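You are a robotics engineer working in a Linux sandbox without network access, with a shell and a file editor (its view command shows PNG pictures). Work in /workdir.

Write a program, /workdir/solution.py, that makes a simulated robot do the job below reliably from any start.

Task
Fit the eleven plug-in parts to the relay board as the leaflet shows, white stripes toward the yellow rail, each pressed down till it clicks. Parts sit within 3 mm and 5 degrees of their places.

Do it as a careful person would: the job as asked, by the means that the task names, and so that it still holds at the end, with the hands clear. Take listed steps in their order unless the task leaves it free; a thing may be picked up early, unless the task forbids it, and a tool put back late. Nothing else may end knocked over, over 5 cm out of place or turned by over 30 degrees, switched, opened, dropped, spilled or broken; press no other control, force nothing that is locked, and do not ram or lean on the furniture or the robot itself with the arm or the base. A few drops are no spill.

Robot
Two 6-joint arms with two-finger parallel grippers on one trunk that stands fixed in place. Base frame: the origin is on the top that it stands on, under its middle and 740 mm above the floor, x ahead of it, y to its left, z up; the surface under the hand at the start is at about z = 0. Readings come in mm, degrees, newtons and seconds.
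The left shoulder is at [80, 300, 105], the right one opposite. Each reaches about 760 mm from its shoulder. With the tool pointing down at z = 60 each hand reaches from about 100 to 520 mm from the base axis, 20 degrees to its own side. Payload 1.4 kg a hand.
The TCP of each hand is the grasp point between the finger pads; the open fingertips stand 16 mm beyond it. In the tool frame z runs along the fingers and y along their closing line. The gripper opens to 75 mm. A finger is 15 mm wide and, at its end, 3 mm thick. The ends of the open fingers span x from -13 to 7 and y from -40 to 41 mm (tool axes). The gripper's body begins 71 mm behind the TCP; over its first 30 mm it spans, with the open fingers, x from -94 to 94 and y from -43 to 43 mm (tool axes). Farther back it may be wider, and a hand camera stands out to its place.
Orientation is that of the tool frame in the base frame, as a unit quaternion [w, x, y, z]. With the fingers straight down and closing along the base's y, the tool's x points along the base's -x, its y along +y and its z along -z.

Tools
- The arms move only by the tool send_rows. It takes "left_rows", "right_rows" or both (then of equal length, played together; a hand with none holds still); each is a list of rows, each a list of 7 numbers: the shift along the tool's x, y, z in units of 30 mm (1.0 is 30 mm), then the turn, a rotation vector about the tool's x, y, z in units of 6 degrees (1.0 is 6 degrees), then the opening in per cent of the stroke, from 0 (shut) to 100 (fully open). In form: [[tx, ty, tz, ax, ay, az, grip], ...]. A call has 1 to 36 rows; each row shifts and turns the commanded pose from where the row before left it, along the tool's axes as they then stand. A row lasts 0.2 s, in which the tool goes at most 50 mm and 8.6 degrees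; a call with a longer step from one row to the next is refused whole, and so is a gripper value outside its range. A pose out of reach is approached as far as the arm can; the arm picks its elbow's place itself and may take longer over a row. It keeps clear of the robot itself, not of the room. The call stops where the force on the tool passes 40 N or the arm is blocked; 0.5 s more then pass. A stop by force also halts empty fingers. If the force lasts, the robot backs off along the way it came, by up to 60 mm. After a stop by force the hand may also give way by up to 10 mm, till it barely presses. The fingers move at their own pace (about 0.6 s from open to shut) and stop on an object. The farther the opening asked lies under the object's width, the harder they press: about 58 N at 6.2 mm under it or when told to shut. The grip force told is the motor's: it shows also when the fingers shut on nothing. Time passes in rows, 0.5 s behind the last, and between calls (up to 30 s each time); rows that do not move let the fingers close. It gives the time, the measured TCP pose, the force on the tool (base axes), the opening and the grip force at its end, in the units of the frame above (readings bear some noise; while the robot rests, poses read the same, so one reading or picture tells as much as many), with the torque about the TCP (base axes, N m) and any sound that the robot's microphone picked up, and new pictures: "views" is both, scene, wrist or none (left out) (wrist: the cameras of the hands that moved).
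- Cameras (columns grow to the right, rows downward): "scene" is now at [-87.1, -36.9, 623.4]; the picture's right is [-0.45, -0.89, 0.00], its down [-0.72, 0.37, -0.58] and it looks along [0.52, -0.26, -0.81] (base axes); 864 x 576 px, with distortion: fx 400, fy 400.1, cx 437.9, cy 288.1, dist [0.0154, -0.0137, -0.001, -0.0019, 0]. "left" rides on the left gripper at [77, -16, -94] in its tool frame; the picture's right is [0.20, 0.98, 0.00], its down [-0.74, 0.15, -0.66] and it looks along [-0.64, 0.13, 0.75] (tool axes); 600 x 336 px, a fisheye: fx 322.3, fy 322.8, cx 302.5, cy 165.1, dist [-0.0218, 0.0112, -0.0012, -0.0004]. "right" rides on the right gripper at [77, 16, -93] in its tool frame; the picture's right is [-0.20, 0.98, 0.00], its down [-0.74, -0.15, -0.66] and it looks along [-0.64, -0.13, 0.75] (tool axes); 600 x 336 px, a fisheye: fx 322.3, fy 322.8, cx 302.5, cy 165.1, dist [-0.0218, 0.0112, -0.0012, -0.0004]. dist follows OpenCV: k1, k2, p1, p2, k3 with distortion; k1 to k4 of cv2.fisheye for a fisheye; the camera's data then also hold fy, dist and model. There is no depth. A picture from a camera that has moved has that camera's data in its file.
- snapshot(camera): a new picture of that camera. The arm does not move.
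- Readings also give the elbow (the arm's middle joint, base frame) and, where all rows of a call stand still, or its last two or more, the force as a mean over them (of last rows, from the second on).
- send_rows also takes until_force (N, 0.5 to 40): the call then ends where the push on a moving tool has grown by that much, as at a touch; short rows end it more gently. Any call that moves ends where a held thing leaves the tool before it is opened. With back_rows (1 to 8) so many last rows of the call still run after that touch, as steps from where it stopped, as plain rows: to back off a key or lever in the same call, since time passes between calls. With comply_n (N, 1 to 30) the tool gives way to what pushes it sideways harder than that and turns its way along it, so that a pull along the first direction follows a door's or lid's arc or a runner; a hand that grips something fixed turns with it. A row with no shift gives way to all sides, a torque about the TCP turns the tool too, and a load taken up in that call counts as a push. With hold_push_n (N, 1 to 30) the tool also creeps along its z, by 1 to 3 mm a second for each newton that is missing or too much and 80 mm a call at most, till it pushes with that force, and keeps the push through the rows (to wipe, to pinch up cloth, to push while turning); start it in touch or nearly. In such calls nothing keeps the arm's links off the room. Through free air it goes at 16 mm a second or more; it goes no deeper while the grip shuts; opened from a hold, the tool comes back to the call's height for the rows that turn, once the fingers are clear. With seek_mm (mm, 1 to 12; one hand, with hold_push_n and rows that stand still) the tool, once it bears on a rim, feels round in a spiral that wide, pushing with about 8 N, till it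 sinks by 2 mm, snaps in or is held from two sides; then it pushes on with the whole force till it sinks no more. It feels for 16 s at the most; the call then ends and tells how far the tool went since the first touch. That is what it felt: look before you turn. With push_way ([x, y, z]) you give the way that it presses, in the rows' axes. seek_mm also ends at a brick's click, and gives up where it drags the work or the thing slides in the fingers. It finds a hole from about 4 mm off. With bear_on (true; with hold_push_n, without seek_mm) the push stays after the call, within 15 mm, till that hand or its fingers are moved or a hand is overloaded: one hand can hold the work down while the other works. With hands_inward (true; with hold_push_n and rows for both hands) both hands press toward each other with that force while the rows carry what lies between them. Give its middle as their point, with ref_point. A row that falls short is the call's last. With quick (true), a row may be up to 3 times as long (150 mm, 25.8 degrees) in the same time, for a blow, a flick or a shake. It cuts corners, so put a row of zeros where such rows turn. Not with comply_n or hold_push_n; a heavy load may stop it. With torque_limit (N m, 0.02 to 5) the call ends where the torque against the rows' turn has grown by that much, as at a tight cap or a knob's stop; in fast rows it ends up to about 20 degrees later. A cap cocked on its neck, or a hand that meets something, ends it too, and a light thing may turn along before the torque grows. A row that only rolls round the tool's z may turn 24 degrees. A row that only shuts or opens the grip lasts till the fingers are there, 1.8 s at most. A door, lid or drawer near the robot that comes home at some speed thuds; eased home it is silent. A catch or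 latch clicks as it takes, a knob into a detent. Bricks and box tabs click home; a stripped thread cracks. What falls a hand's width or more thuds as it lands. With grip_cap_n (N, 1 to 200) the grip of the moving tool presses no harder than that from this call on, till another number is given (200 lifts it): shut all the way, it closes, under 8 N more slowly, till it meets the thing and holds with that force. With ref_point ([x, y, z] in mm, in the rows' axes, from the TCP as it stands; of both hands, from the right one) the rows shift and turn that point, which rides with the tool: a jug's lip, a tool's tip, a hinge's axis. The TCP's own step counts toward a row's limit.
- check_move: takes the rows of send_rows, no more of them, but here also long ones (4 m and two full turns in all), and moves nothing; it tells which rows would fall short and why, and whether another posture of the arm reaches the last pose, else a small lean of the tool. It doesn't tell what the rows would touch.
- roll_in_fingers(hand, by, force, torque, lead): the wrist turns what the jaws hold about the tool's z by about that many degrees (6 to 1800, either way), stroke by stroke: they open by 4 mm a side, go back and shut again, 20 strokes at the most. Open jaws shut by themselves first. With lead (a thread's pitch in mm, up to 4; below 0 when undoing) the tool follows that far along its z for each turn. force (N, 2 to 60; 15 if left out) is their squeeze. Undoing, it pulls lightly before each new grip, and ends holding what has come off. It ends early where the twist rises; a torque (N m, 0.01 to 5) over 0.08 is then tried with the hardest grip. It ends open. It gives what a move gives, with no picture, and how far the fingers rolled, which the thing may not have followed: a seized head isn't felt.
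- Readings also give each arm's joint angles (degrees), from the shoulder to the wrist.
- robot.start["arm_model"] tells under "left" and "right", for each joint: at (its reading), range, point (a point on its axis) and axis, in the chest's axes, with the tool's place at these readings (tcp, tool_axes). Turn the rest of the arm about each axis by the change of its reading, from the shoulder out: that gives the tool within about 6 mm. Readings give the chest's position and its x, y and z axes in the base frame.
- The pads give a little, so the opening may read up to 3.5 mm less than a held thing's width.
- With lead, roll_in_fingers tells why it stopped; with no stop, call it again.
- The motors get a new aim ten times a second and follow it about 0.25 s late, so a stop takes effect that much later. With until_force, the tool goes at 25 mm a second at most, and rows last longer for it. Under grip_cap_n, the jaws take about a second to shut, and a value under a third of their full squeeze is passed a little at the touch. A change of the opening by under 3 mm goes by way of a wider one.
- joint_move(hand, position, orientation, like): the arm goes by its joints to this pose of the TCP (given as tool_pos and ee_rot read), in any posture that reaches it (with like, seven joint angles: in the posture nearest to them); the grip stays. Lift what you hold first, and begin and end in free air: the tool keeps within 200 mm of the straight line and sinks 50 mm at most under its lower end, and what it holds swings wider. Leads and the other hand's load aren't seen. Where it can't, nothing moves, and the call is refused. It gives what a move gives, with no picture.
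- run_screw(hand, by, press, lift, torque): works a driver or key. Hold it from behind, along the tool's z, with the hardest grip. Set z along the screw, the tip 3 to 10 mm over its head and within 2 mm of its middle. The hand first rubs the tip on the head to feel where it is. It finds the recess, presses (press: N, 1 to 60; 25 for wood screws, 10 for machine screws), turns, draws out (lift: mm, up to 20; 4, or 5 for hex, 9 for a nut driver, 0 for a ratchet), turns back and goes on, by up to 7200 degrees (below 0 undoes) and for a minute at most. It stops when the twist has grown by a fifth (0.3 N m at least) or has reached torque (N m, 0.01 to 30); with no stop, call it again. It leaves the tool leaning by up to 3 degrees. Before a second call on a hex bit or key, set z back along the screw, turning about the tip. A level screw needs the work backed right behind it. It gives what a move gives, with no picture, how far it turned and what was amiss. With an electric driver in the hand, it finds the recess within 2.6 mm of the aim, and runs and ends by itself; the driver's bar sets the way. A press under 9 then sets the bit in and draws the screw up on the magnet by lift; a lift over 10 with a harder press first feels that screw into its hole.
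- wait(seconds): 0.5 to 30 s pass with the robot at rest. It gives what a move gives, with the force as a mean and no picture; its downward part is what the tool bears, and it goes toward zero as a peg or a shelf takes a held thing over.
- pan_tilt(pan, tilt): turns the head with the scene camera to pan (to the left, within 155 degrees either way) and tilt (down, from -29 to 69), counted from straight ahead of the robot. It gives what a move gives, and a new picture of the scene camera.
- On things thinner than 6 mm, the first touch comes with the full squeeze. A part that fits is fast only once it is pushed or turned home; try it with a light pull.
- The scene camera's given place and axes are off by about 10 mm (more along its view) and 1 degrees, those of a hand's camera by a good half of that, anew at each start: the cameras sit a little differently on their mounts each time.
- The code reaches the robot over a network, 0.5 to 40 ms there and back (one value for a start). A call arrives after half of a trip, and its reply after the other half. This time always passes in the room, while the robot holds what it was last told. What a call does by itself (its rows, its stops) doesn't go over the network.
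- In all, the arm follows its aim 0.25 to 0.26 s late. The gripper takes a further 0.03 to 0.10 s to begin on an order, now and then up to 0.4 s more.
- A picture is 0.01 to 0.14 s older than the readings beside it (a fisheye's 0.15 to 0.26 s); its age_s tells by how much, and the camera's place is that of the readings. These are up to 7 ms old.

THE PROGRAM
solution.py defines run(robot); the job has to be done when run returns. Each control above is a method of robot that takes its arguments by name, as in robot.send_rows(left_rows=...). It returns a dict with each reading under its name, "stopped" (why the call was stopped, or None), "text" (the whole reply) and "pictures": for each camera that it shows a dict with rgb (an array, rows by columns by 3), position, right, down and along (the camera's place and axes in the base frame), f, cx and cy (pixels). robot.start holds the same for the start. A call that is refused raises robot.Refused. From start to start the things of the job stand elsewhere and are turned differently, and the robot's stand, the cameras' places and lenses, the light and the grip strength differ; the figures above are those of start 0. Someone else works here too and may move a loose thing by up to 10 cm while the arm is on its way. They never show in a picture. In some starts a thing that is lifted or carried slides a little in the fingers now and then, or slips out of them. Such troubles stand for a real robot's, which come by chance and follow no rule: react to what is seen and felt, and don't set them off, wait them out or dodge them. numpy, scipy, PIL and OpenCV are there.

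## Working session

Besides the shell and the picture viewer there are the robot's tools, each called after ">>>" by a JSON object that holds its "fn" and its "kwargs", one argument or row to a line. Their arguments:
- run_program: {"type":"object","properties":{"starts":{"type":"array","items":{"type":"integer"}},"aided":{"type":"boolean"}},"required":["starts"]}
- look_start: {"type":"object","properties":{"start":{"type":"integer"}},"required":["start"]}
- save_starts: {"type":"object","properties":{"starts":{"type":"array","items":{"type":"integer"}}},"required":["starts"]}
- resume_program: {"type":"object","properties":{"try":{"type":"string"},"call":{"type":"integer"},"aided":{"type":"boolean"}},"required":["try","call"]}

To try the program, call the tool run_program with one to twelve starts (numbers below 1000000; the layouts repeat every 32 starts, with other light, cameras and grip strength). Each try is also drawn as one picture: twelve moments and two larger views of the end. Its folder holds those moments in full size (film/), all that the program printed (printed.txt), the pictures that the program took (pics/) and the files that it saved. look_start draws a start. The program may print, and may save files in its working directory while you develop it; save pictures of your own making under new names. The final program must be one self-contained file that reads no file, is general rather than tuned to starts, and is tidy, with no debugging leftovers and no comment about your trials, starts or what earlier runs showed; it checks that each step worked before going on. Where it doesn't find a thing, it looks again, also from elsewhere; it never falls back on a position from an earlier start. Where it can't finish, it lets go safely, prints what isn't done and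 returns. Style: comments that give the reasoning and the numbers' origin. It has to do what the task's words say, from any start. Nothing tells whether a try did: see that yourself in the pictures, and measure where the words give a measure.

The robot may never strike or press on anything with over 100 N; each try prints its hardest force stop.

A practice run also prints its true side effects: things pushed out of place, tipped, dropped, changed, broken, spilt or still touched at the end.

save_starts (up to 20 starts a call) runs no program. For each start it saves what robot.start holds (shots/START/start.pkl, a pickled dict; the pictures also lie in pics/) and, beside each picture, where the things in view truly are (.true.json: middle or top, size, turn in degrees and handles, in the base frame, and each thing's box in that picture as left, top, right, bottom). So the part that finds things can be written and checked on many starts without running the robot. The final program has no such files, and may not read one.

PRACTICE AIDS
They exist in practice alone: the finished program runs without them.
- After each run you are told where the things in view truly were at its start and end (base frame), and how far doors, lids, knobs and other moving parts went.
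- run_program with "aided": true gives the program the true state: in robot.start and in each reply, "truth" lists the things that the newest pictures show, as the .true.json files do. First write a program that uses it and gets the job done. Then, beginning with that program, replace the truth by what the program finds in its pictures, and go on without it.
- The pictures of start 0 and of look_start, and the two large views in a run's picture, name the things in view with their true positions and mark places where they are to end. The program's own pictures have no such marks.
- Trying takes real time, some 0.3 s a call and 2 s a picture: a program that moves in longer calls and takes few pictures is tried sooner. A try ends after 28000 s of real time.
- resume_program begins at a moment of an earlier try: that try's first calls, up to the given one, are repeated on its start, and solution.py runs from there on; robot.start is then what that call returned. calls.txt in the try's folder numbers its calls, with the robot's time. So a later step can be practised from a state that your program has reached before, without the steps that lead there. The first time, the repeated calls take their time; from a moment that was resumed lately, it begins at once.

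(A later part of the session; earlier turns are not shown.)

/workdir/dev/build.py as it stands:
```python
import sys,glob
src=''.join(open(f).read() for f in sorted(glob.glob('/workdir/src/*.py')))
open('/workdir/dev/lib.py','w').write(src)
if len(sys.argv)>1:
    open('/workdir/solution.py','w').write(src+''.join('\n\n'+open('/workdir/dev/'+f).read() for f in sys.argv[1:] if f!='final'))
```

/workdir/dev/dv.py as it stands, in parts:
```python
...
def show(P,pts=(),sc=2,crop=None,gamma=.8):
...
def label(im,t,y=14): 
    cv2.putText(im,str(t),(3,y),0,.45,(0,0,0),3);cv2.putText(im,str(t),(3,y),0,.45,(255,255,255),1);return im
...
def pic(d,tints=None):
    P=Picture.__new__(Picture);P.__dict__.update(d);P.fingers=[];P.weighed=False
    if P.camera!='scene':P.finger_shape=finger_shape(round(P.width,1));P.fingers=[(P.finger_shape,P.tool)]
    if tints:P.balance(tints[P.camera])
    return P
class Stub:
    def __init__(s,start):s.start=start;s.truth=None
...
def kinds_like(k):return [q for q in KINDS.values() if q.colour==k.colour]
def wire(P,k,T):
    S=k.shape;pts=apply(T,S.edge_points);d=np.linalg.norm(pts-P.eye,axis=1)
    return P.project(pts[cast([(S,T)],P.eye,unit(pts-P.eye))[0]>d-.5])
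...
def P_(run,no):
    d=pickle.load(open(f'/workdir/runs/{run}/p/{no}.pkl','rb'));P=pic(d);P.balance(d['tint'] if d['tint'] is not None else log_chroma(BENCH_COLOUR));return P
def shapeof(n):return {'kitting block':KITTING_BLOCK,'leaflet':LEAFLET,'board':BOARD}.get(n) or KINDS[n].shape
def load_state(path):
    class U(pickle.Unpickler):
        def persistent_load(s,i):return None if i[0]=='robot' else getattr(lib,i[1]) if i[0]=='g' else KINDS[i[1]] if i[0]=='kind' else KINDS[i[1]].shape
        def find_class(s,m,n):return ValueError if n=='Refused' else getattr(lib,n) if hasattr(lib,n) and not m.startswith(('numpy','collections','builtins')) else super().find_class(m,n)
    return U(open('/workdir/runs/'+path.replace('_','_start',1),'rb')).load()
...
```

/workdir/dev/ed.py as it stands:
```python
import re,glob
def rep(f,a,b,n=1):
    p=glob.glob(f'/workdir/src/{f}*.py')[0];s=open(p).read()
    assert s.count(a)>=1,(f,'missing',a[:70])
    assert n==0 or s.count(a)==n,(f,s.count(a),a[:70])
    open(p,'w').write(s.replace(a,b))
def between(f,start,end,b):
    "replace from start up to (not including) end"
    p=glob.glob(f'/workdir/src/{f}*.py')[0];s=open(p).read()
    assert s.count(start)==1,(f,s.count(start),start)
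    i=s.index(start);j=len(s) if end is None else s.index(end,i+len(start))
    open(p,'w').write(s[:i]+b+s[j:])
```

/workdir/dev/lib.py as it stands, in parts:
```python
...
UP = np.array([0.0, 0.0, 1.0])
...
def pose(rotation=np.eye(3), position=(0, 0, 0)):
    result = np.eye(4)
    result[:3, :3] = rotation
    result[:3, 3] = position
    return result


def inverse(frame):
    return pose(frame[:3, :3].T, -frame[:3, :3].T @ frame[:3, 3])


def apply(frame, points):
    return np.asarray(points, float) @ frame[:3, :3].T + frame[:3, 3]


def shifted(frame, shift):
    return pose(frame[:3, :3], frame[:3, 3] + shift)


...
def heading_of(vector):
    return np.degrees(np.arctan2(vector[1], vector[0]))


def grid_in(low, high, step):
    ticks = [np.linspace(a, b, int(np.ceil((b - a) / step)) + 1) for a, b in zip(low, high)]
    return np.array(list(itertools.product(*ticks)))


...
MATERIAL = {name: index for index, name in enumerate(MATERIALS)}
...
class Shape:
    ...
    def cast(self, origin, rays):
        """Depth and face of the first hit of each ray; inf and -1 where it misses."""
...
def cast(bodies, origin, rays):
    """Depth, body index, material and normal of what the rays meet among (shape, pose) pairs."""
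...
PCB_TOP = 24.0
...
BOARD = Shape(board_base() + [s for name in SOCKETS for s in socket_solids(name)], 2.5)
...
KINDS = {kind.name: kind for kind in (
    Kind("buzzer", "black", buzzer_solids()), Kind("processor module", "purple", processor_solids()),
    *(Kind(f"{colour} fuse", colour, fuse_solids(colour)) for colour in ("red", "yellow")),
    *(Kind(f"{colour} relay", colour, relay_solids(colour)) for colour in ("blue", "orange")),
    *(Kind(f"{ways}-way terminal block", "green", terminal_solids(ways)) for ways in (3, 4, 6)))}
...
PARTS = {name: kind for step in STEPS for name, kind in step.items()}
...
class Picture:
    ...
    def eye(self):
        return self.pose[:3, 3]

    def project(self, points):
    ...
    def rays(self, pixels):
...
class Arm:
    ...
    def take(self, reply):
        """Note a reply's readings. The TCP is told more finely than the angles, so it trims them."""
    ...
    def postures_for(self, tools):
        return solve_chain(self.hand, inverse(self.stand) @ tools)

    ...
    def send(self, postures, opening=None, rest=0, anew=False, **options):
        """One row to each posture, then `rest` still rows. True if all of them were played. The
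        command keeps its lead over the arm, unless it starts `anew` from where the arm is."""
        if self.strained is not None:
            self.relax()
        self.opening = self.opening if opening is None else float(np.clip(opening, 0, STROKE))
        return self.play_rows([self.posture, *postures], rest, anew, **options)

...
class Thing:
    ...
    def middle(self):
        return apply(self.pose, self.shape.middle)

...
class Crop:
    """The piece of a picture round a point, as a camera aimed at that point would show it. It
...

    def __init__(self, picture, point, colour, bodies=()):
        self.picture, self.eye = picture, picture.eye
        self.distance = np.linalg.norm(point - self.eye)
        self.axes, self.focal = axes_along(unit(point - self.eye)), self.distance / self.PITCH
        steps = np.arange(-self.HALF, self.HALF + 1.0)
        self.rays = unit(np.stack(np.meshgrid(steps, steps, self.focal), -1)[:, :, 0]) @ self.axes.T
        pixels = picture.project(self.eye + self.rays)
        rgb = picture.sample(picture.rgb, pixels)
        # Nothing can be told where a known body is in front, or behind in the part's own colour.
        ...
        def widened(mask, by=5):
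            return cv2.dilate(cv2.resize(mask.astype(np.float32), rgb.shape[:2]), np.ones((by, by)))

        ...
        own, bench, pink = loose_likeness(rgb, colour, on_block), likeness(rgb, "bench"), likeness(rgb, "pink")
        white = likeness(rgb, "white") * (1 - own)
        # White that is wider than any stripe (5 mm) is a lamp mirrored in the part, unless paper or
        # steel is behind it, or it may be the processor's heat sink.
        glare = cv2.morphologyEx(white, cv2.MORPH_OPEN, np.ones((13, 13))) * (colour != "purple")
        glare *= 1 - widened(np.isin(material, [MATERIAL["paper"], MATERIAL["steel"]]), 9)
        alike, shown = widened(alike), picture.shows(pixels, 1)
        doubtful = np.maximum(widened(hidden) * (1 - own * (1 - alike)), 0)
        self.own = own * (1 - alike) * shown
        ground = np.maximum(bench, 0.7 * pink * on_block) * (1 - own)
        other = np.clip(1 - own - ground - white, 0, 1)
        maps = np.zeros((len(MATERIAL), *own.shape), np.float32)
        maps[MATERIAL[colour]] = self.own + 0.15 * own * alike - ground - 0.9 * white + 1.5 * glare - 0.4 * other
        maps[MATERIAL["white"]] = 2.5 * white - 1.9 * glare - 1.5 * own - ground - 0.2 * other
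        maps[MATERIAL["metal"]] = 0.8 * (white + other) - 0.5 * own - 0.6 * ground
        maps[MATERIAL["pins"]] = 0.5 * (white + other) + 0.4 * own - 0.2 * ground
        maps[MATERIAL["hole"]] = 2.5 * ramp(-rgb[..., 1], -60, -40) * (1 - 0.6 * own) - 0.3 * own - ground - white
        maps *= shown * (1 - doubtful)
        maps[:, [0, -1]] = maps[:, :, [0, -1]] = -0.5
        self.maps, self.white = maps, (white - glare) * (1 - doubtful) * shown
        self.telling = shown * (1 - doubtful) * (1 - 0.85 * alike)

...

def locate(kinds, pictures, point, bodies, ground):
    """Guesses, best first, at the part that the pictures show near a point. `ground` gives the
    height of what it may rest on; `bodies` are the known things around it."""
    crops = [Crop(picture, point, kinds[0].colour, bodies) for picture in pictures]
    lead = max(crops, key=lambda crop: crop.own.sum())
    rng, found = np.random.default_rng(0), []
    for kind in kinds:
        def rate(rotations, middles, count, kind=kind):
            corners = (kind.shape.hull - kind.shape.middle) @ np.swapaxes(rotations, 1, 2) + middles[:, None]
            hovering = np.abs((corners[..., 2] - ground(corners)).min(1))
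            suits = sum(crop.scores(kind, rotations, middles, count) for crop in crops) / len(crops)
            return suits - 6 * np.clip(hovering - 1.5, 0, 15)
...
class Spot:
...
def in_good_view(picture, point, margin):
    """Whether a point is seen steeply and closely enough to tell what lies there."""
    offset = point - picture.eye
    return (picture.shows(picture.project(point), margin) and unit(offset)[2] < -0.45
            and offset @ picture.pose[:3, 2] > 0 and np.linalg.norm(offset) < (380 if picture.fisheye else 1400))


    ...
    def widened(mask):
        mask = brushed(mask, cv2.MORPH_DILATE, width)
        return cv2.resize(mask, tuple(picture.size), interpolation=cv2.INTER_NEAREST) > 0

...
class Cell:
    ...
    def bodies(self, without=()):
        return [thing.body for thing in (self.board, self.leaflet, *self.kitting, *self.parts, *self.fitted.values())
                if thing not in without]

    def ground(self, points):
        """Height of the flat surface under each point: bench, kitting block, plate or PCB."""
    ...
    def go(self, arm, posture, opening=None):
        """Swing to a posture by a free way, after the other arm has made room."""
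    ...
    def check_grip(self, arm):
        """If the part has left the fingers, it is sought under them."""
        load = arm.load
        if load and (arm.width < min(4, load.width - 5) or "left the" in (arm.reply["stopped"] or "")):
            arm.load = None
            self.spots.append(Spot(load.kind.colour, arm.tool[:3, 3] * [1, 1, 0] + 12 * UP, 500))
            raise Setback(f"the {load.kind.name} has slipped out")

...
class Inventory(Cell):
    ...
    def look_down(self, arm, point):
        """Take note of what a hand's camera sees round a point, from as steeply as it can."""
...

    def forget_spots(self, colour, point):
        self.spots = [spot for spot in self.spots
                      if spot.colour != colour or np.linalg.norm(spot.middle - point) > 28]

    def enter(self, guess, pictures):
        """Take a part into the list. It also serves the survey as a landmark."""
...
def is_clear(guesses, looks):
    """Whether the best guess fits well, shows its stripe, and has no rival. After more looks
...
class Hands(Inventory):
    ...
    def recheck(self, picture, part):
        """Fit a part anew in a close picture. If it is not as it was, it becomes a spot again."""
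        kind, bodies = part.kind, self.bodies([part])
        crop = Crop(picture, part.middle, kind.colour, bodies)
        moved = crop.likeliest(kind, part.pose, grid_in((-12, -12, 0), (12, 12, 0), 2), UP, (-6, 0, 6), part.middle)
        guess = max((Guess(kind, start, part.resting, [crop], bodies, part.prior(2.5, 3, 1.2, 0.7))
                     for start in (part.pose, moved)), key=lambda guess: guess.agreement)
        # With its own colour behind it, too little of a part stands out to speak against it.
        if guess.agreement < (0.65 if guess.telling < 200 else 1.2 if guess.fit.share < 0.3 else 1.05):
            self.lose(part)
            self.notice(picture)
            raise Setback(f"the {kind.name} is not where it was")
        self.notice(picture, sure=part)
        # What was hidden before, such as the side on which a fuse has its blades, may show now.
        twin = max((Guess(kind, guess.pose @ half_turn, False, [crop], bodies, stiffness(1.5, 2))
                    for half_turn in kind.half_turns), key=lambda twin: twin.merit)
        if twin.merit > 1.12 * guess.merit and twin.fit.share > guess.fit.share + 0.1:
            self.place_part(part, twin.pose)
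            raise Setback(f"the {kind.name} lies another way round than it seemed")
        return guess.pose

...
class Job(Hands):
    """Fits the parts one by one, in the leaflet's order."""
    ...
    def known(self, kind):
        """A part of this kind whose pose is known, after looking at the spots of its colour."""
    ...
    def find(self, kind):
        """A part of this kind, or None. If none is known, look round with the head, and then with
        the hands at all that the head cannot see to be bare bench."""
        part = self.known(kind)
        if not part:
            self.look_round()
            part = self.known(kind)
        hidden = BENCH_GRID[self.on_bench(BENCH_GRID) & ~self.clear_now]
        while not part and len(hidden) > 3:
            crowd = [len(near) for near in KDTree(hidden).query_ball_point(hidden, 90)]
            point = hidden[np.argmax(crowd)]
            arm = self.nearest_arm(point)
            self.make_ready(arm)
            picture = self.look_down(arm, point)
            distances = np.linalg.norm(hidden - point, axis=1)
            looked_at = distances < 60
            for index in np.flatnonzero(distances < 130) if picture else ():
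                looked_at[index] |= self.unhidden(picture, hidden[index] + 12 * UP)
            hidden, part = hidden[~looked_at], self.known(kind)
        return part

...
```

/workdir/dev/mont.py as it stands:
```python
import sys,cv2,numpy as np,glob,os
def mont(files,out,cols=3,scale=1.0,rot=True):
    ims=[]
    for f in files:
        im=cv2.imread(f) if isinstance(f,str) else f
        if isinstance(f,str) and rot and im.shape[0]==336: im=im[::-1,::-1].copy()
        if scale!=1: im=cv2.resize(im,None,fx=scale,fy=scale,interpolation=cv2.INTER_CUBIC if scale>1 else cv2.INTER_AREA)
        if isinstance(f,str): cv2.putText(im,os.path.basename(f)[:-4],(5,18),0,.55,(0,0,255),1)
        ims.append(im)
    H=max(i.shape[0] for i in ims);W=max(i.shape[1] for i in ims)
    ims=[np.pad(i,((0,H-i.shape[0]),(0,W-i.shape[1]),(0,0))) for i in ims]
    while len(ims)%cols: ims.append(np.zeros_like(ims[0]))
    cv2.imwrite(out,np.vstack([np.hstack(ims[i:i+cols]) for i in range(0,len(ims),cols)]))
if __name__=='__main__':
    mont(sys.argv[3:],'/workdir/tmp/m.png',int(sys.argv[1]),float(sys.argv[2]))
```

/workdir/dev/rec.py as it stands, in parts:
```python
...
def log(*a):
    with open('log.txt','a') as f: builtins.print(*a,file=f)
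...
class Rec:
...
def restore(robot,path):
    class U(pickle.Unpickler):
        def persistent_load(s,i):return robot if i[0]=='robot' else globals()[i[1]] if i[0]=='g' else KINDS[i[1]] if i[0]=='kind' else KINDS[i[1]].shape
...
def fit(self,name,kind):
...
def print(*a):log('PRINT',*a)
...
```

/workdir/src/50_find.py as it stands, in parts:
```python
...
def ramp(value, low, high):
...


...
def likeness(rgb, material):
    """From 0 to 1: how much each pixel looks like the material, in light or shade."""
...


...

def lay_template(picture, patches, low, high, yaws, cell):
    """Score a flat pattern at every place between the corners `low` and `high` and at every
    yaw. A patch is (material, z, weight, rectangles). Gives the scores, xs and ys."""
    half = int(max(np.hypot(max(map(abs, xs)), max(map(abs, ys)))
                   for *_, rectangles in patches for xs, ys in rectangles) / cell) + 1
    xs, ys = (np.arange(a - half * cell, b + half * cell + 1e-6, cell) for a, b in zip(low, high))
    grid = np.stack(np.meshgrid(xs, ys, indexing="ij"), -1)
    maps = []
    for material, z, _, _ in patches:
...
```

```bash
cd /workdir; cat > dev/exp_drop.py <<'F'
DROPS={'X1':(-55,-36),'X2':(75,-50),'X3':(-55,15)}
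_ins=Job.insert
def insert(self,arm,name,seat):
    if name in DROPS:
        x,y=DROPS.pop(name);f=shifted(seat,np.array([x,y,0])-seat[:3,3]*[1,1,0]+42*UP)
        self.go(arm,arm.postures_for(self.board.pose@f@inverse(arm.load.in_tool)))
        load=arm.load;arm.load=None;arm.send([],opening=40,rest=3);arm.send([],opening=0,rest=3);arm.load=load
        log('DROPPED',self.robot.n,name);self.check_grip(arm)
    return _ins(self,arm,name,seat)
Job.insert=insert
def run(robot):
    robot=Rec(robot);c,x=restore(robot,'045_start97/state447.pkl');robot.n=447
    for a in c.arms.values():a.take(robot.start)
    try:
        for name in 'X1 X2 X3'.split():c.fit(name,KINDS[PARTS[name]])
    except Exception:log(traceback.format_exc())
    log('end',list(c.fitted))
F
python3 dev/build.py rec.py exp_drop.py
```

```text
(no output)
```

>>> {"fn": "resume_program", "kwargs": {
  "try": "045_start97",
  "call": 447
}}

```text
start 97: the program ran to its end; ended at 1898 s after 434 calls; force stops 0; side effects: none; picture: runs/046_start97/film.png
truly, at the start (base frame, mm): blue relay middle [306.0, -33.0, 15.0], turned -90.0 degrees; orange relay middle [557.0, 38.0, 19.0], turned -87.0 degrees; orange relay middle [379.0, 269.0, 19.0], turned -165.0 degrees; blue relay middle [438.0, -532.0, 19.0], turned 160.0 degrees; red fuse middle [201.0, 16.0, 5.0], turned -38.0 degrees; processor module middle [322.0, -368.0, 16.0], turned -99.0 degrees; plug-in buzzer middle [490.0, 46.0, 16.0], turned 131.0 degrees; three-way terminal block middle [459.0, -358.0, 13.0], turned 155.0 degrees; six-way terminal block middle [257.0, -568.0, 13.0], turned -31.0 degrees; four-way terminal block middle [500.0, 209.0, 13.0], turned -119.0 degrees; leaflet middle [591.0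, -227.0, 133.0], turned -88.0 degrees; kitting block middle [325.0, -470.0, 6.0], turned -90.0 degrees; kitting block middle [325.0, 70.0, 6.0], turned -90.0 degrees
truly, at the end (base frame, mm): blue relay middle [381.0, -116.0, 45.0], turned -90.0 degrees; orange relay middle [381.0, -166.0, 45.0], turned -90.0 degrees; orange relay middle [381.0, -216.0, 45.0], turned -90.0 degrees; blue relay middle [381.0, -266.0, 45.0], turned -90.0 degrees; red fuse middle [329.0, -116.0, 40.0], turned 90.0 degrees; yellow fuse middle [329.0, -172.0, 40.0], turned 90.0 degrees; processor module middle [329.0, -236.0, 39.0], turned -89.0 degrees; plug-in buzzer middle [323.0, -298.0, 41.0], turned -90.0 degrees; three-way terminal block middle [324.0, -146.0, 31.0], turned -91.0 degrees; six-way terminal block middle [287.0, -289.0, 31.0], turned -95.0 degrees; four-way terminal block middle [352.0, -146.0, 37.0], turned -90.0 degrees; kitting block middle [325.0, 70.0, 6.0], turned -90.0 degrees; leaflet middle [591.0, -227.0, 133.0], turned -88.0 degrees; kitting block middle [325.0, -470.0, 6.0], turned -90.0 degrees
```

```bash
cd /workdir; cut -c1-190 runs/046_start97/log.txt | grep -v "^  load"
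```

```text
== X1 call 447 pic 0 t 0 cpu 1
inspect 2 green [ 449.9 -358.8   12. ] -> 3-way terminal block [ 459.2 -358.2   13.1] yaw 155 tilt 0
  recheck 3 [ 0.4  0.  -0.4  0.1 -0.3  1.5] 0.17/0.31/96 3-way terminal block [ 459.7 -358.2   12.6] yaw 156 tilt 1
  picked 462 right  width 14.3 of 15.0 [-0.  -1.  15.4] [ 0.  0. -1.]
DROPPED 467 X1
PRINT setback at X1: the 3-way terminal block has slipped out
inspect 6 green [ 290.  -149.8   12. ] -> None
inspect 8 green [ 235.2 -581.4   12. ] -> 6-way terminal block [ 257.  -568.1   13.2] yaw -31 tilt 0
inspect 10 green [488.4 197.6  12. ] -> 4-way terminal block [499.9 207.8  13. ] yaw -119 tilt 0
look round 13 bla(-46,-814) 2 0
PRINT no 3-way terminal block is to be found
== X2 call 602 pic 47 t 1251 cpu 58
  recheck 48 [-0.2 -1.   1.3 -0.6  0.1  0. ] 0.01/0.39/82 6-way terminal block [ 256.8 -569.2   14.5] yaw -31 tilt 1
  picked 609 right  width 29.5 of 30.0 [-0.  -2.  16.9] [-0.  -0.2 -1. ]
DROPPED 614 X2
PRINT setback at X2: the 6-way terminal block has slipped out
inspect 51 green [ 273.8 -279.9   12. ] -> None
look round 54 bla(52,-392) 2 0
PRINT no 6-way terminal block is to be found
== X3 call 742 pic 90 t 1592 cpu 109
  recheck 91 [ 2.3  0.3 -0.1  0.2  0.1  0.7] 0.69/0.35/361 4-way terminal block [502.8 208.   12.9] yaw -118 tilt 0
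  picked 753 right  width 13.5 of 14.2 [-5.   0.  23.6] [-0.8  0.  -0.6]
DROPPED 758 X3
PRINT setback at X3: the 4-way terminal block has slipped out
inspect 94 green [ 342.3 -156.4   12. ] -> None
look round 97 2 0
PRINT no 4-way terminal block is to be found
end ['BZ1', 'U1', 'F1', 'F2', 'K1', 'K2', 'K3', 'K4']
```

```bash
cd /workdir; export OMP_NUM_THREADS=1 OPENBLAS_NUM_THREADS=1; cat > tmp/a9.py <<'E'
import sys;sys.path.insert(0,'/workdir/dev')
from dv import *
run='046_start97';ims=[]
pt=np.array([325,-200,30.])
for no in range(5,135):
    try:P=P_(run,no)
    except Exception:continue
    uv=P.project(pt)
    if P.fisheye and in_good_view(P,pt,40) and (no in(5,6,50,51,93,94) or no>97) or no==95:
        ims.append(label(cv2.resize(show(P,[],1 if P.fisheye else 3,None if P.fisheye else (uv,90))[:None if P.fisheye else 302],(600,336)),f'{no} {P.camera} {P.by[-2]}'))
print(len(ims));ims=ims[:12]
while len(ims)%3:ims.append(ims[0]*0)
cv2.imwrite('tmp/m.png',np.vstack([np.hstack(ims[i:i+3]) for i in range(0,len(ims),3)]))
E
python3 tmp/a9.py; grep -n "MATERIALS" -A10 src/10_geometry.py | head -30
```

```text
12
122:MATERIALS = dict(
123-    bench=BENCH_COLOUR, pcb=(32, 100, 55), rail=(210, 170, 45), steel=(155, 152, 140),
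124-    black=(40, 38, 38), beige=(195, 170, 140), header=(48, 118, 60), hole=(15, 15, 15),
125-    white=(220, 214, 200), orange=(220, 122, 45), blue=(80, 148, 208), red=(200, 42, 36),
126-    yellow=(220, 180, 32), purple=(110, 52, 135), green=(60, 148, 82), finger=(54, 53, 52),
127-    pink=(210, 148, 148), metal=(150, 148, 140), paper=(215, 210, 198), pins=(120, 125, 110))
128:MATERIAL = {name: index for index, name in enumerate(MATERIALS)}
129:COLOURS = np.array(list(MATERIALS.values()), float)
130-
131-
132-def box(material, xs, ys, zs):
133-    return material, np.array(list(itertools.product(xs, ys, zs)), float)
134-
135-
136-def span(middle, half):
137-    return middle - half, middle + half
138-
139-
```

View /workdir/tmp/m.png

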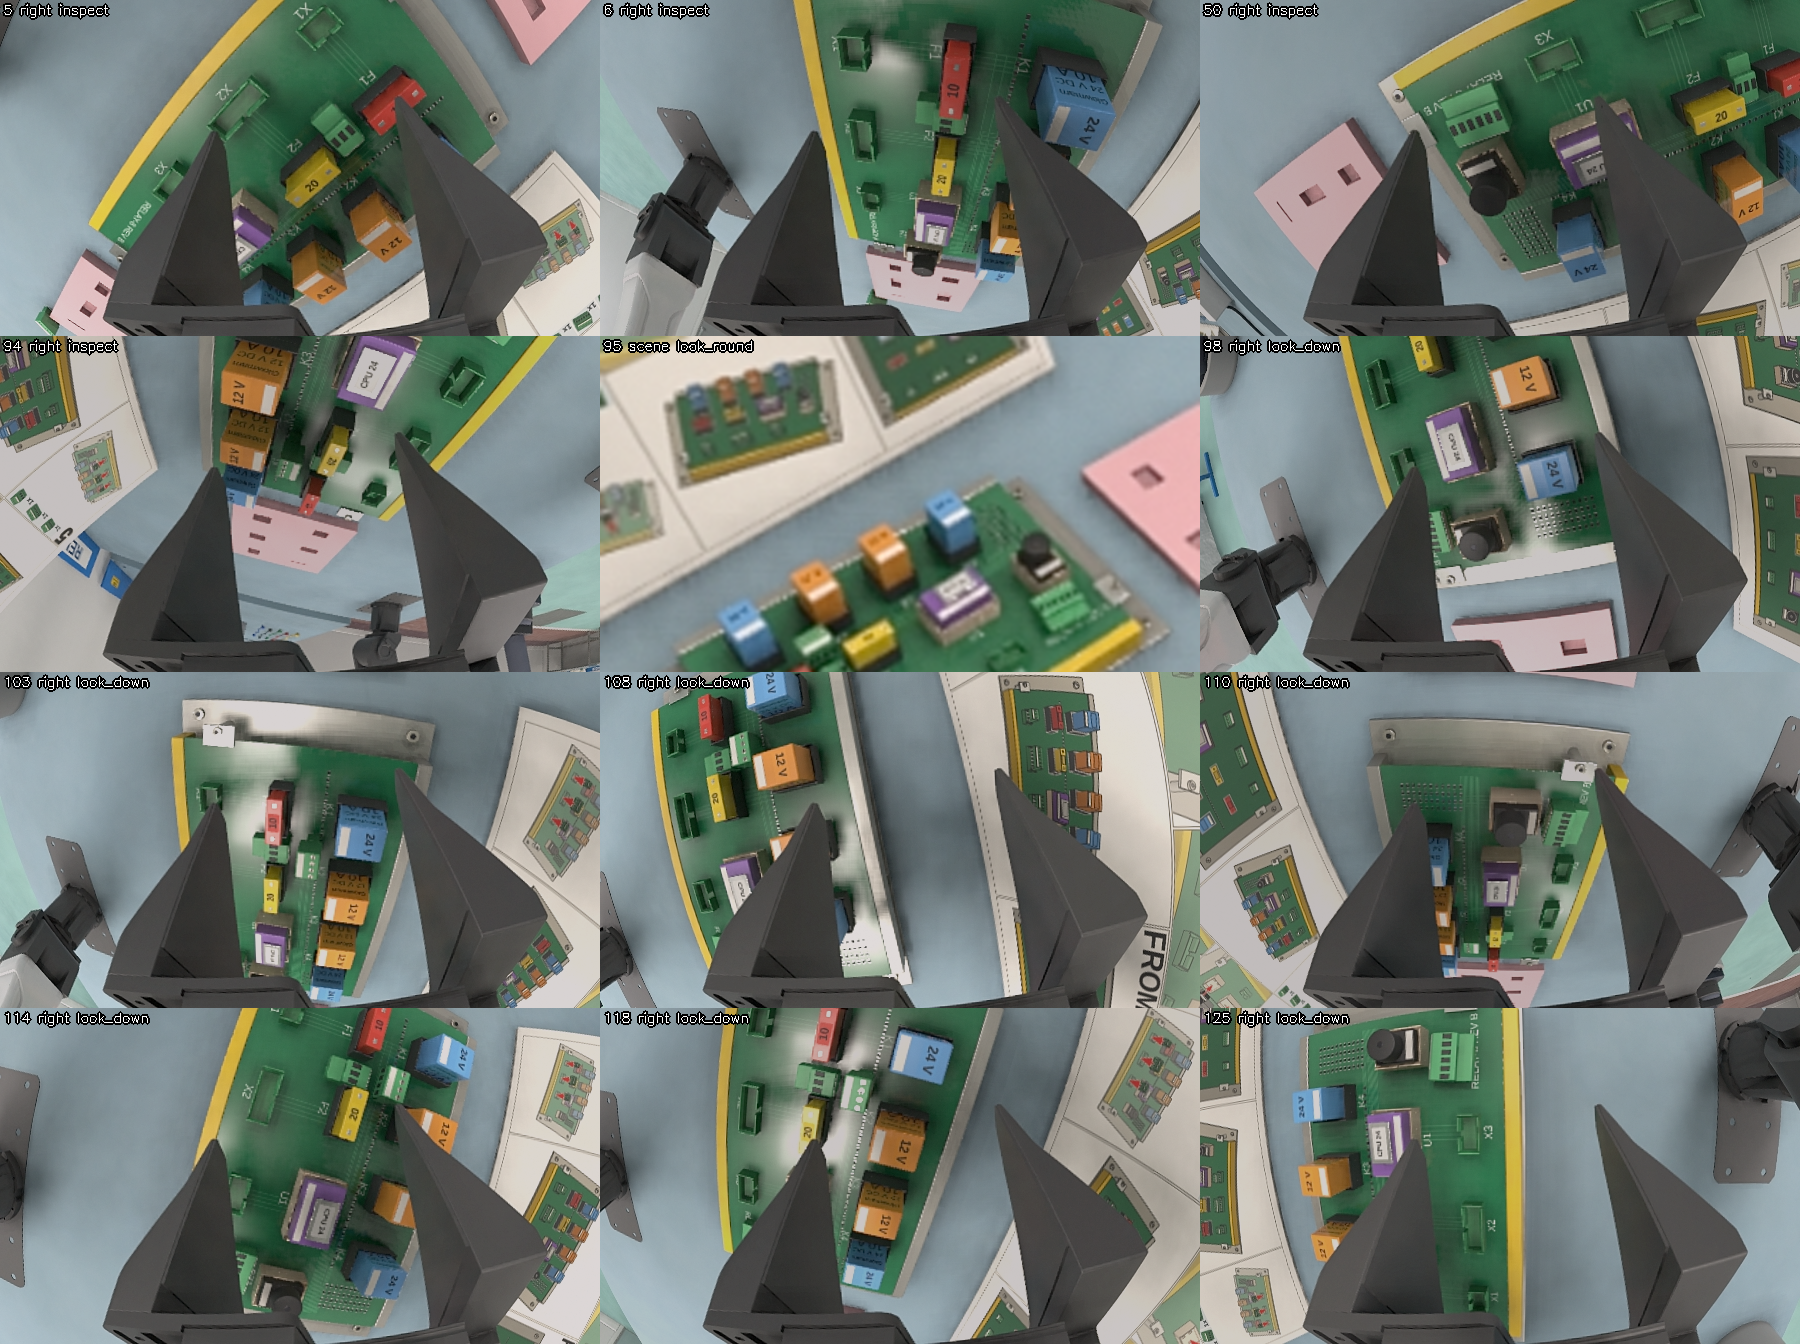

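```bash
cd /workdir; export OMP_NUM_THREADS=1 OPENBLAS_NUM_THREADS=1; cat > tmp/b1.py <<'E'
import sys;sys.path.insert(0,'/workdir/dev')
from dv import *
run='046_start97';ims=[]
def lit(rgb,pcb,px):
    g=rgb[...,1];like=likeness(rgb,'green')
    plain=pcb&(like>.5)
    level=np.percentile(g[plain],50) if plain.sum()>50 else 100
    k=int(34/px)|1
    back=cv2.morphologyEx(cv2.GaussianBlur(g,(0,0),1.0),cv2.MORPH_OPEN,cv2.getStructuringElement(cv2.MORPH_ELLIPSE,(k,k)))
    sat=np.log(rgb[...,0]+12)-np.log(g+12)
    return ramp(g/np.maximum(back,level),1.15,1.3)*like,level
for no in (5,6,50,51,103,108,114,118,125):
    P=P_(run,no);bodies=[(BOARD,P.board)]+[(shapeof(n),t) for n,t in P.things]
    c,r=np.meshgrid(np.arange(600),np.arange(336));_,b,m,_=cast([*bodies,*P.fingers],P.eye,P.rays(np.dstack([c,r])).reshape(-1,3));m=m.reshape(336,600)
    pcb=np.isin(m,[MATERIAL['pcb'],MATERIAL['header']])
    sm=cv2.GaussianBlur(P.rgb,(0,0),.7);L,level=lit(sm,pcb,(P.eye[2]-24)/322)
    im=show(P,[],1);im[...,2]=np.maximum(im[...,2],(L*255).astype(np.uint8));im[...,0]=np.maximum(im[...,0],(L*255).astype(np.uint8));im[...,1]=(im[...,1]*(1-L)).astype(np.uint8)
    ims.append(label(im,f'{no} {level:.0f}'))
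cv2.imwrite('tmp/m.png',np.vstack([np.hstack(ims[i:i+3]) for i in range(0,len(ims),3)]))
E
python3 tmp/b1.py
```

```text
(no output)
```

View /workdir/tmp/m.png

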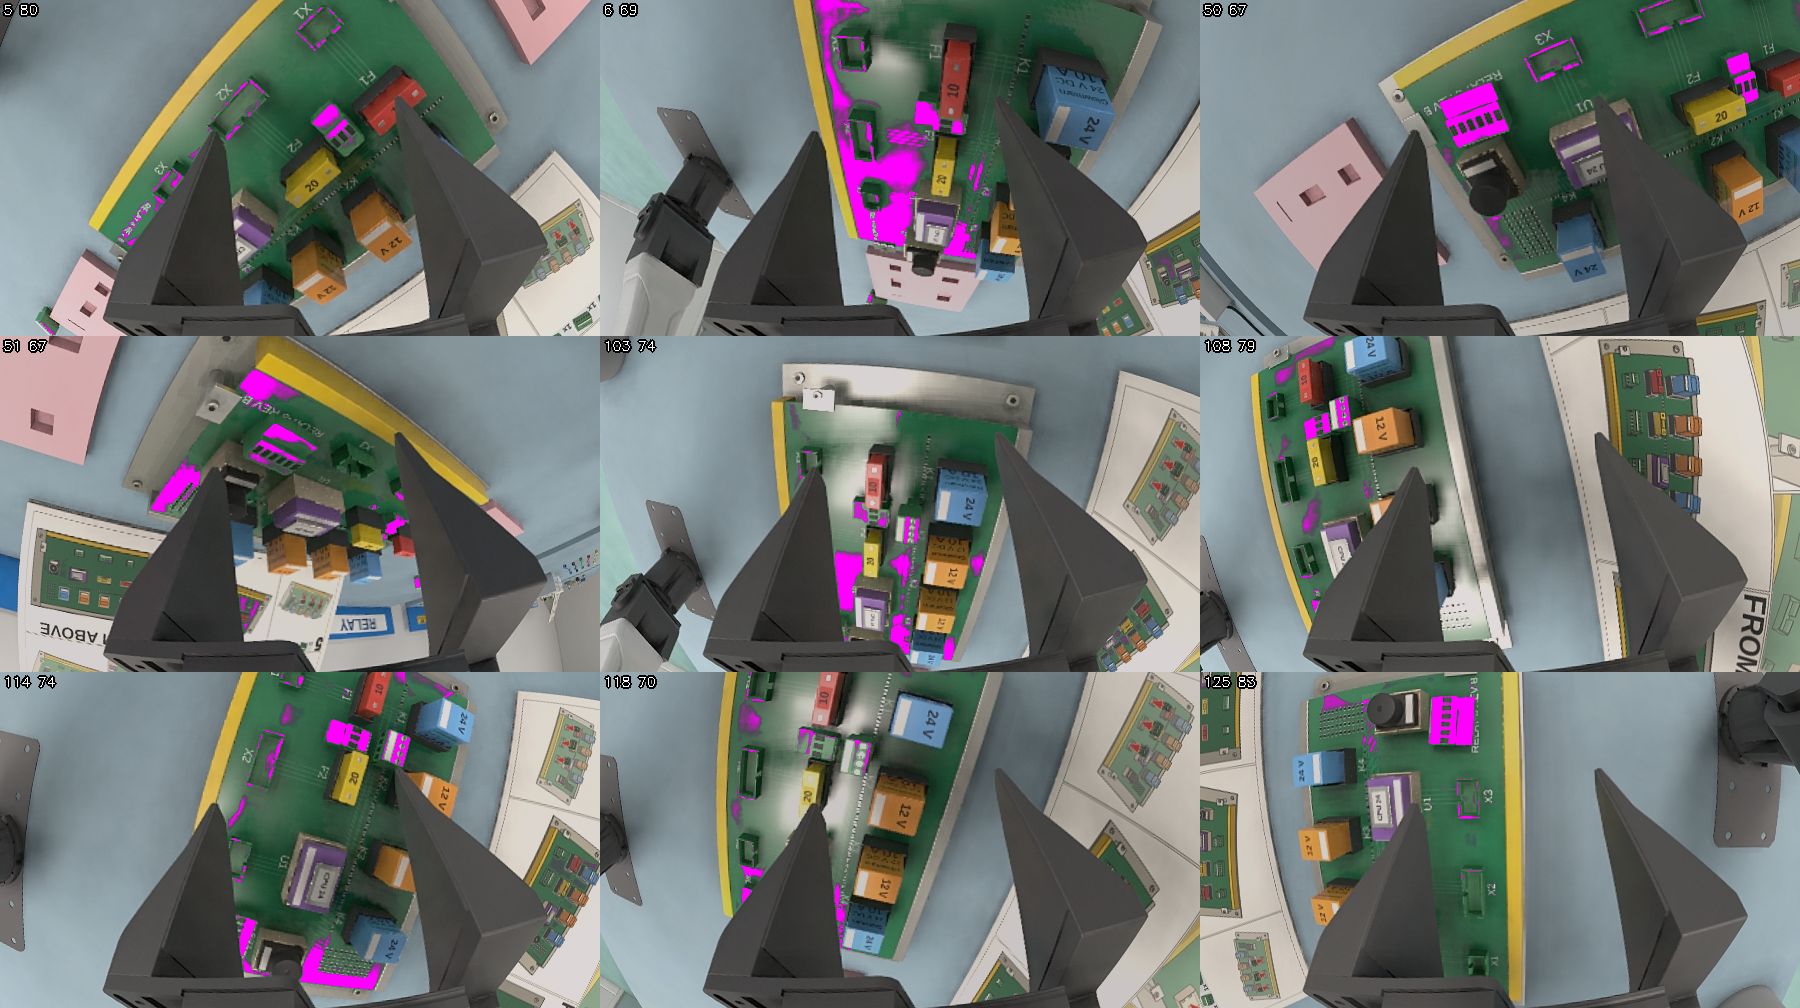

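```bash
cd /workdir; export OMP_NUM_THREADS=1 OPENBLAS_NUM_THREADS=1; python3 - <<'E'
s=open('tmp/b1.py').read()
a=s.index('def lit');b=s.index('for no in')
s=s[:a]+'''def lit(rgb,pcb,px):
    g=rgb[...,1]-(rgb[...,0]+rgb[...,2])/2
    plain=pcb&(likeness(rgb,'green')>.5)
    level=np.percentile(g[plain],60) if plain.sum()>50 else 100
    return ramp(g/level,1.1,1.25)*likeness(rgb,'green'),level
'''+s[b:]
open('tmp/b1.py','w').write(s)
E
python3 tmp/b1.py
```

```text
(no output)
```

View /workdir/tmp/m.png

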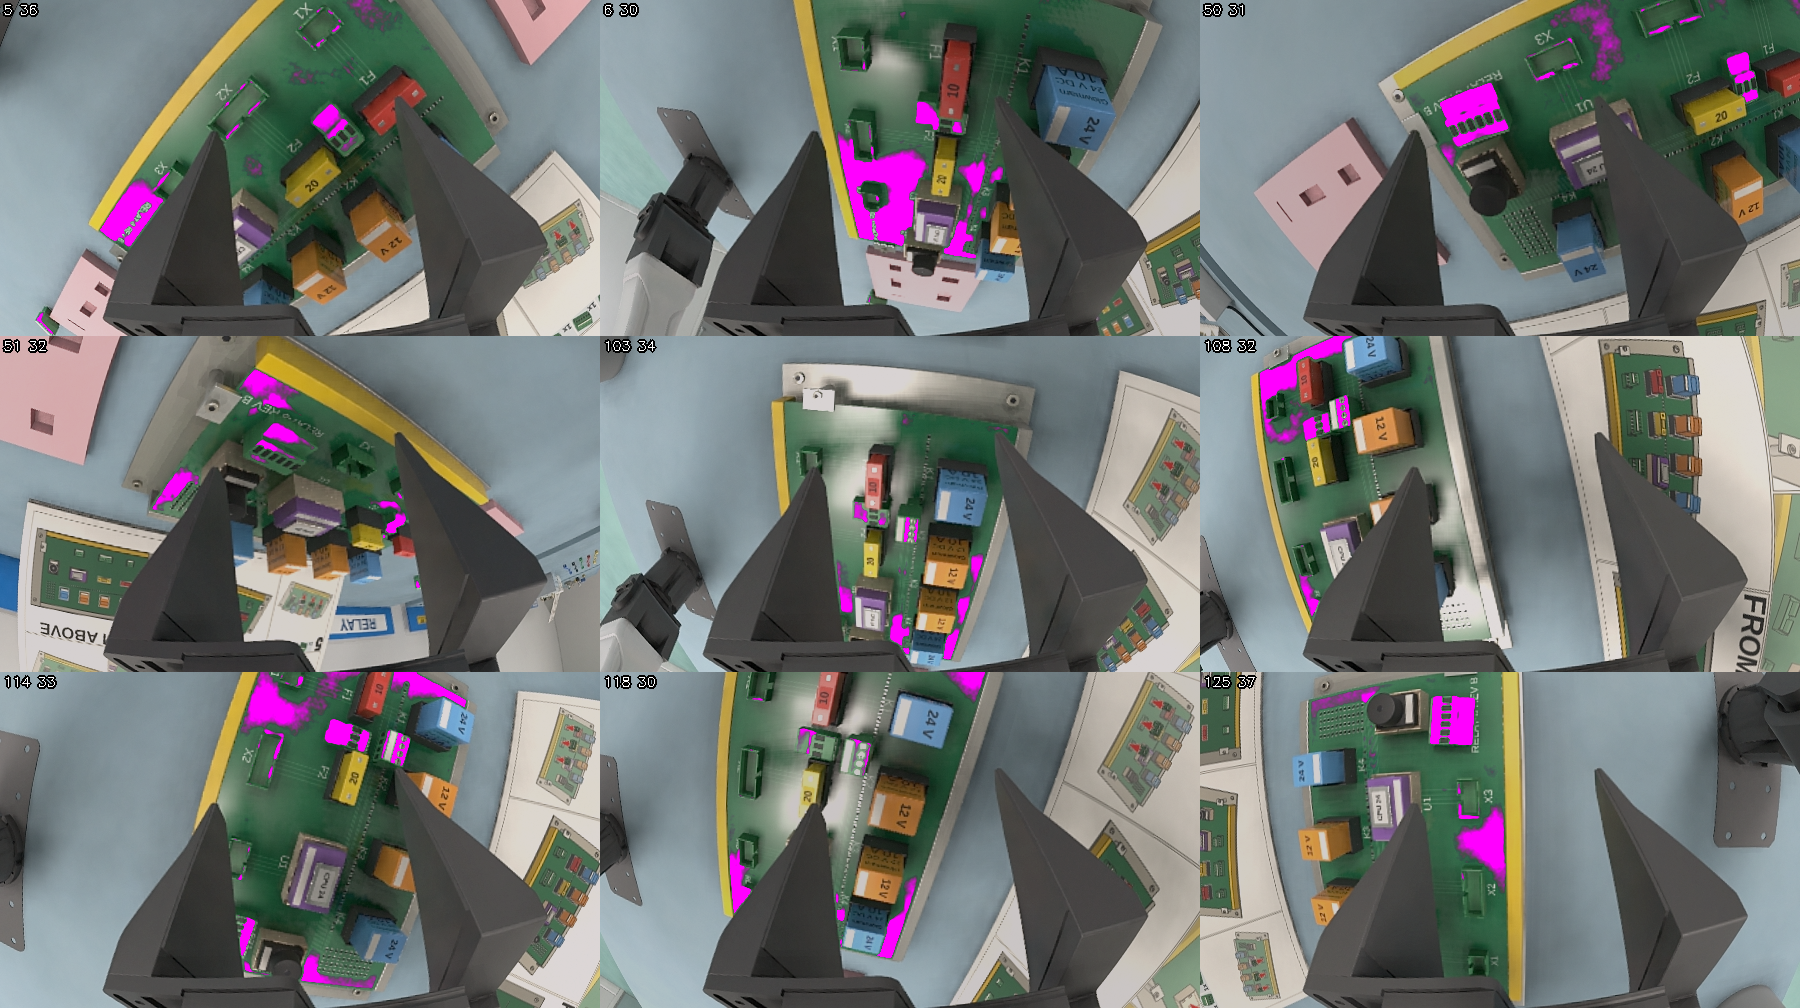

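```bash
cd /workdir; export OMP_NUM_THREADS=1 OPENBLAS_NUM_THREADS=1; cp -r src tmp/src_045; python3 - <<'E'
import sys;sys.path.insert(0,'dev')
from ed import *
rep('50','''def lay_template(''','''def lighter_green(rgb, on_pcb):
    """Where green is lighter and fuller than most of the PCB, as a terminal block's upper faces
    are by about a half. Beside a lamp's reflection, the PCB itself may look so."""
    green, excess = likeness(rgb, "green"), rgb[..., 1] - (rgb[..., 0] + rgb[..., 2]) / 2
    plain = on_pcb & (green > 0.5)
    if plain.sum() < 50:
        return 0 * green
    lighter, fuller = (values / np.median(values[plain]) for values in (rgb[..., 1], excess))
    return green * ramp(lighter, 1.25, 1.45) * ramp(fuller, 0.95, 1.15)


def lay_template(''')
rep('52','''    def __init__(self, picture, point, colour, bodies=()):''','''    def __init__(self, picture, point, colour, bodies=(), on_board=False):''')
rep('52','''        self.own = own * (1 - alike) * shown
''','''        self.own = own * (1 - alike) * shown
        plain = 0.15 * own * alike
        if on_board and colour == "green":
            lit = lighter_green(rgb, alike > 0.5) * alike * shown
            self.own, plain, alike = self.own + lit, -plain * (1 - lit), 0.6 * alike
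''')
rep('52','''self.own + 0.15 * own * alike - ground''','''self.own + plain - ground''')
rep('52','''    crops = [Crop(picture, point, kinds[0].colour, bodies) for picture in pictures]''','''    crops = [Crop(picture, point, kinds[0].colour, bodies, ground(point) == PCB_TOP) for picture in pictures]''')
E
python3 dev/build.py rec.py
cat > tmp/b2.py <<'E'
import sys;sys.path.insert(0,'/workdir/dev')
from dv import *
run='046_start97';job=load_state('045_97/state447.pkl')[0]
kinds=kinds_like(KINDS['3-way terminal block'])
def sh(g):return f'{g.kind.name[:5]} {g.middle.round()} r{int(g.resting)} fill {g.filled:.2f} share {g.fit.share:.2f} merit {g.merit:.0f} stripe {g.stripe:.0f} yaw {heading_of(g.pose[:,0]):.0f} up {g.pose[2,2]:.2f}'
ims=[]
for pt,sets in [((324,-146,31),[[5],[6],[5,6],[50],[108],[114],[118],[103]]),((287,-289,31),[[50],[51],[50,51],[125],[110]]),((352,-146,37),[[103],[108],[114],[118],[103,108,114]]),((285,-215,31),[[125],[6]]),((290,-130,31),[[114],[108]]),((285,-290,31),[[5]])]:
    print(pt);pt=np.array(pt,float)
    for nos in sets:
        Ps=[P_(run,n) for n in nos];P=Ps[-1];bodies=[(shapeof(n),t) for n,t in P.things]+[(BOARD,P.board)]
        G=locate(kinds,Ps,pt+[3,-3,0],bodies,job.ground)
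        print('  ',nos,G and is_clear(G,4),G and sh(G[0]))
        ims.append(label(show(P,[wire(P,G[0].kind,G[0].pose)] if G else [],2.5,(P.project(pt),40)),str(nos)))
while len(ims)%8:ims.append(ims[0]*0)
cv2.imwrite('tmp/m.png',np.vstack([np.hstack(ims[i:i+8]) for i in range(0,len(ims),8)]))
E
python3 tmp/b2.py
```

```text
(324, -146, 31)
   [5] True 4-way [ 315. -152.   32.] r1 fill 0.87 share 0.52 merit 367 stripe 0 yaw -91 up 0.00
   [6] False 6-way [ 353. -198.   33.] r0 fill 0.35 share 0.28 merit 91 stripe 0 yaw -87 up 0.12
   [5, 6] False 6-way [ 327. -162.   27.] r0 fill 0.18 share 0.06 merit 84 stripe 0 yaw -167 up 0.08
   [50] False 6-way [ 314. -144.   32.] r0 fill 0.57 share 0.43 merit 341 stripe 0 yaw -89 up 0.00
   [108] True 6-way [ 318. -149.   34.] r0 fill 0.67 share 0.43 merit 362 stripe 46 yaw -88 up 0.00
   [114] True 6-way [ 315. -143.   31.] r1 fill 0.66 share 0.42 merit 383 stripe 0 yaw -90 up -0.00
   [118] False 6-way [ 308. -133.   45.] r0 fill 0.94 share 0.12 merit 295 stripe 43 yaw -90 up 0.81
   [103] False 6-way [ 299. -128.   40.] r0 fill 1.00 share 0.03 merit 433 stripe 0 yaw 29 up -0.01
(287, -289, 31)
   [50] True 6-way [ 278. -293.   32.] r1 fill 1.00 share 0.65 merit 714 stripe 0 yaw -95 up -0.00
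   [51] False 6-way [ 278. -293.   31.] r0 fill 0.26 share 0.39 merit 188 stripe 0 yaw -94 up 0.03
   [50, 51] True 6-way [ 278. -293.   32.] r1 fill 0.77 share 0.53 merit 453 stripe 0 yaw -95 up 0.01
   [125] True 6-way [ 276. -292.   36.] r0 fill 1.00 share 0.71 merit 687 stripe 0 yaw -94 up -0.14
   [110] False 6-way [ 275. -299.   43.] r0 fill 1.00 share 0.30 merit 510 stripe 0 yaw 1 up -0.53
(352, -146, 37)
   [103] True 4-way [ 343. -149.   37.] r1 fill 1.00 share 0.54 merit 262 stripe 68 yaw -90 up 1.00
   [108] True 6-way [ 316. -143.   31.] r1 fill 0.62 share 0.42 merit 331 stripe 39 yaw -91 up -0.00
   [114] True 4-way [ 343. -150.   37.] r1 fill 1.00 share 0.72 merit 392 stripe 73 yaw -90 up 1.00
   [118] False 4-way [ 329. -130.   31.] r1 fill 0.68 share 0.28 merit 210 stripe 0 yaw 91 up 0.00
   [103, 108, 114] True 4-way [ 343. -150.   36.] r1 fill 1.00 share 0.62 merit 316 stripe 207 yaw -90 up 1.00
(285, -215, 31)
   [125] [] []
   [6] False 3-way [ 322. -159.   40.] r0 fill 0.72 share 0.14 merit 76 stripe 0 yaw 110 up -0.80
(290, -130, 31)
   [114] False 6-way [ 316. -148.   31.] r1 fill 0.55 share 0.44 merit 313 stripe 0 yaw -90 up -0.00
   [108] True 6-way [ 316. -143.   31.] r1 fill 0.86 share 0.46 merit 291 stripe 34 yaw -91 up -0.00
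(285, -290, 31)
   [5] [] []
```

```bash
cd /workdir; export OMP_NUM_THREADS=1 OPENBLAS_NUM_THREADS=1; python3 - <<'E'
import sys;sys.path.insert(0,'dev')
from ed import *
rep('52','''            lit = lighter_green(rgb, alike > 0.5) * alike * shown
''','''            # Only a block's upper faces stand out from the PCB; plain PCB speaks a little against it.
            lit = lighter_green(rgb, alike > 0.5) * alike * shown * (1 - widened(material == MATERIAL["green"]))
''')
rep('52','''def locate(kinds, pictures, point, bodies, ground):''','''def locate(kinds, pictures, point, bodies, ground, on_board=False):''')
rep('52','''bodies, ground(point) == PCB_TOP) for picture''','''bodies, on_board) for picture''')
rep('64','''    def forget_spots(''','''    def search_board(self, kind):
        """A terminal block that has fallen onto the board is green on green, and reflections can
        mimic it. They move with the camera, so it is believed where two pictures agree on it."""
        def best(pictures, point):
            guesses = locate([kind], pictures, point, self.bodies(), self.ground, on_board=True)[:1]
            return [guess for guess in guesses if guess.filled > 0.5 and guess.fit.share > 0.4]

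        seen = []
        for x, y in ((-70, -30), (70, -30), (0, 30), (-70, 30), (70, 30), (0, -30), (-100, 0), (100, 0)):
            picture = self.look_down(self.fitter, apply(self.board.pose, (x, y, PCB_TOP)))
            points = apply(self.board.pose, grid_in((-100, -60, PCB_TOP + 7), (100, 60, PCB_TOP + 7), 40))
            found = [guess for point in points if picture and in_good_view(picture, point, 25)
                     for guess in best([picture], point)]
            found.sort(key=lambda guess: -guess.agreement)
            for guess, (earlier, other) in itertools.product(found, seen):
                if np.linalg.norm(guess.middle - earlier) < 20:
                    for both in best([other, picture], guess.middle):
                        return self.enter(both, [other, picture])
            seen += [(guess.middle, picture) for guess in found]
        return None

    def forget_spots(''')
rep('82','''            part = self.known(kind)
        hidden =''','''            part = self.known(kind)
        if not part and kind.colour == "green":
            part = self.search_board(kind)
        hidden =''')
rep('78','''        crop = Crop(picture, part.middle, kind.colour, bodies)
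        moved''','''        crop = Crop(picture, part.middle, kind.colour, bodies, on_board=self.ground(part.middle) == PCB_TOP)
        moved''')
E
python3 dev/build.py rec.py; grep -n "def grid_in" -A4 src/10*; 
cat > tmp/b3.py <<'E'
import sys;sys.path.insert(0,'/workdir/dev')
from dv import *
run='046_start97'
def sh(g):return f'{g.kind.name[:5]} {g.middle.round()} r{int(g.resting)} fill {g.filled:.2f} share {g.fit.share:.2f} merit {g.merit:.0f} stripe {g.stripe:.0f} yaw {heading_of(g.pose[:,0]):.0f} up {g.pose[2,2]:.2f}'
job=load_state('045_97/state447.pkl')[0]
L=[]
for no in range(7,135):
    try:d=pickle.load(open(f'runs/{run}/p/{no}.pkl','rb'))
    except Exception:continue
    if 'look_down' in d['by'] and in_good_view(pic(d),job.board.middle,20):L.append(no)
print(L)
for k,nos in (('3',[n for n in L if n<47]),('6',[n for n in L if 47<n<90]),('4',[n for n in L if n>90])):
    it=iter(nos+[None]*8)
    def ld(arm,pt):
        n=next(it);print('   pic',n);return n and P_(run,n)
    job.look_down=ld;job.enter=lambda g,p:print('FOUND',sh(g)) or 1
    t=time.time();print(k,job.search_board(KINDS[k+'-way terminal block']),time.time()-t)
E
python3 tmp/b3.py
```

```text
108:def grid_in(low, high, step):
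109-    ticks = [np.linspace(a, b, int(np.ceil((b - a) / step)) + 1) for a, b in zip(low, high)]
110-    return np.array(list(itertools.product(*ticks)))
111-
112-
[14, 19, 21, 26, 27, 31, 34, 35, 37, 46, 55, 60, 65, 66, 67, 71, 72, 74, 81, 86, 88, 98, 103, 108, 109, 110, 114, 118, 125]
   pic 14
   pic 19
   pic 21
FOUND 3-way [ 314. -150.   31.] r0 fill 1.00 share 0.56 merit 198 stripe 0 yaw -89 up -0.11
3 1 17.507429122924805
   pic 55
   pic 60
   pic 65
   pic 66
   pic 67
   pic 71
   pic 72
FOUND 6-way [ 277. -292.   33.] r0 fill 0.72 share 0.67 merit 286 stripe 1 yaw -96 up -0.11
6 1 32.671223402023315
   pic 98
   pic 103
   pic 108
   pic 109
FOUND 4-way [ 326. -149.   38.] r0 fill 0.66 share 0.41 merit 244 stripe 94 yaw -90 up 0.36
4 1 11.819718360900879
```

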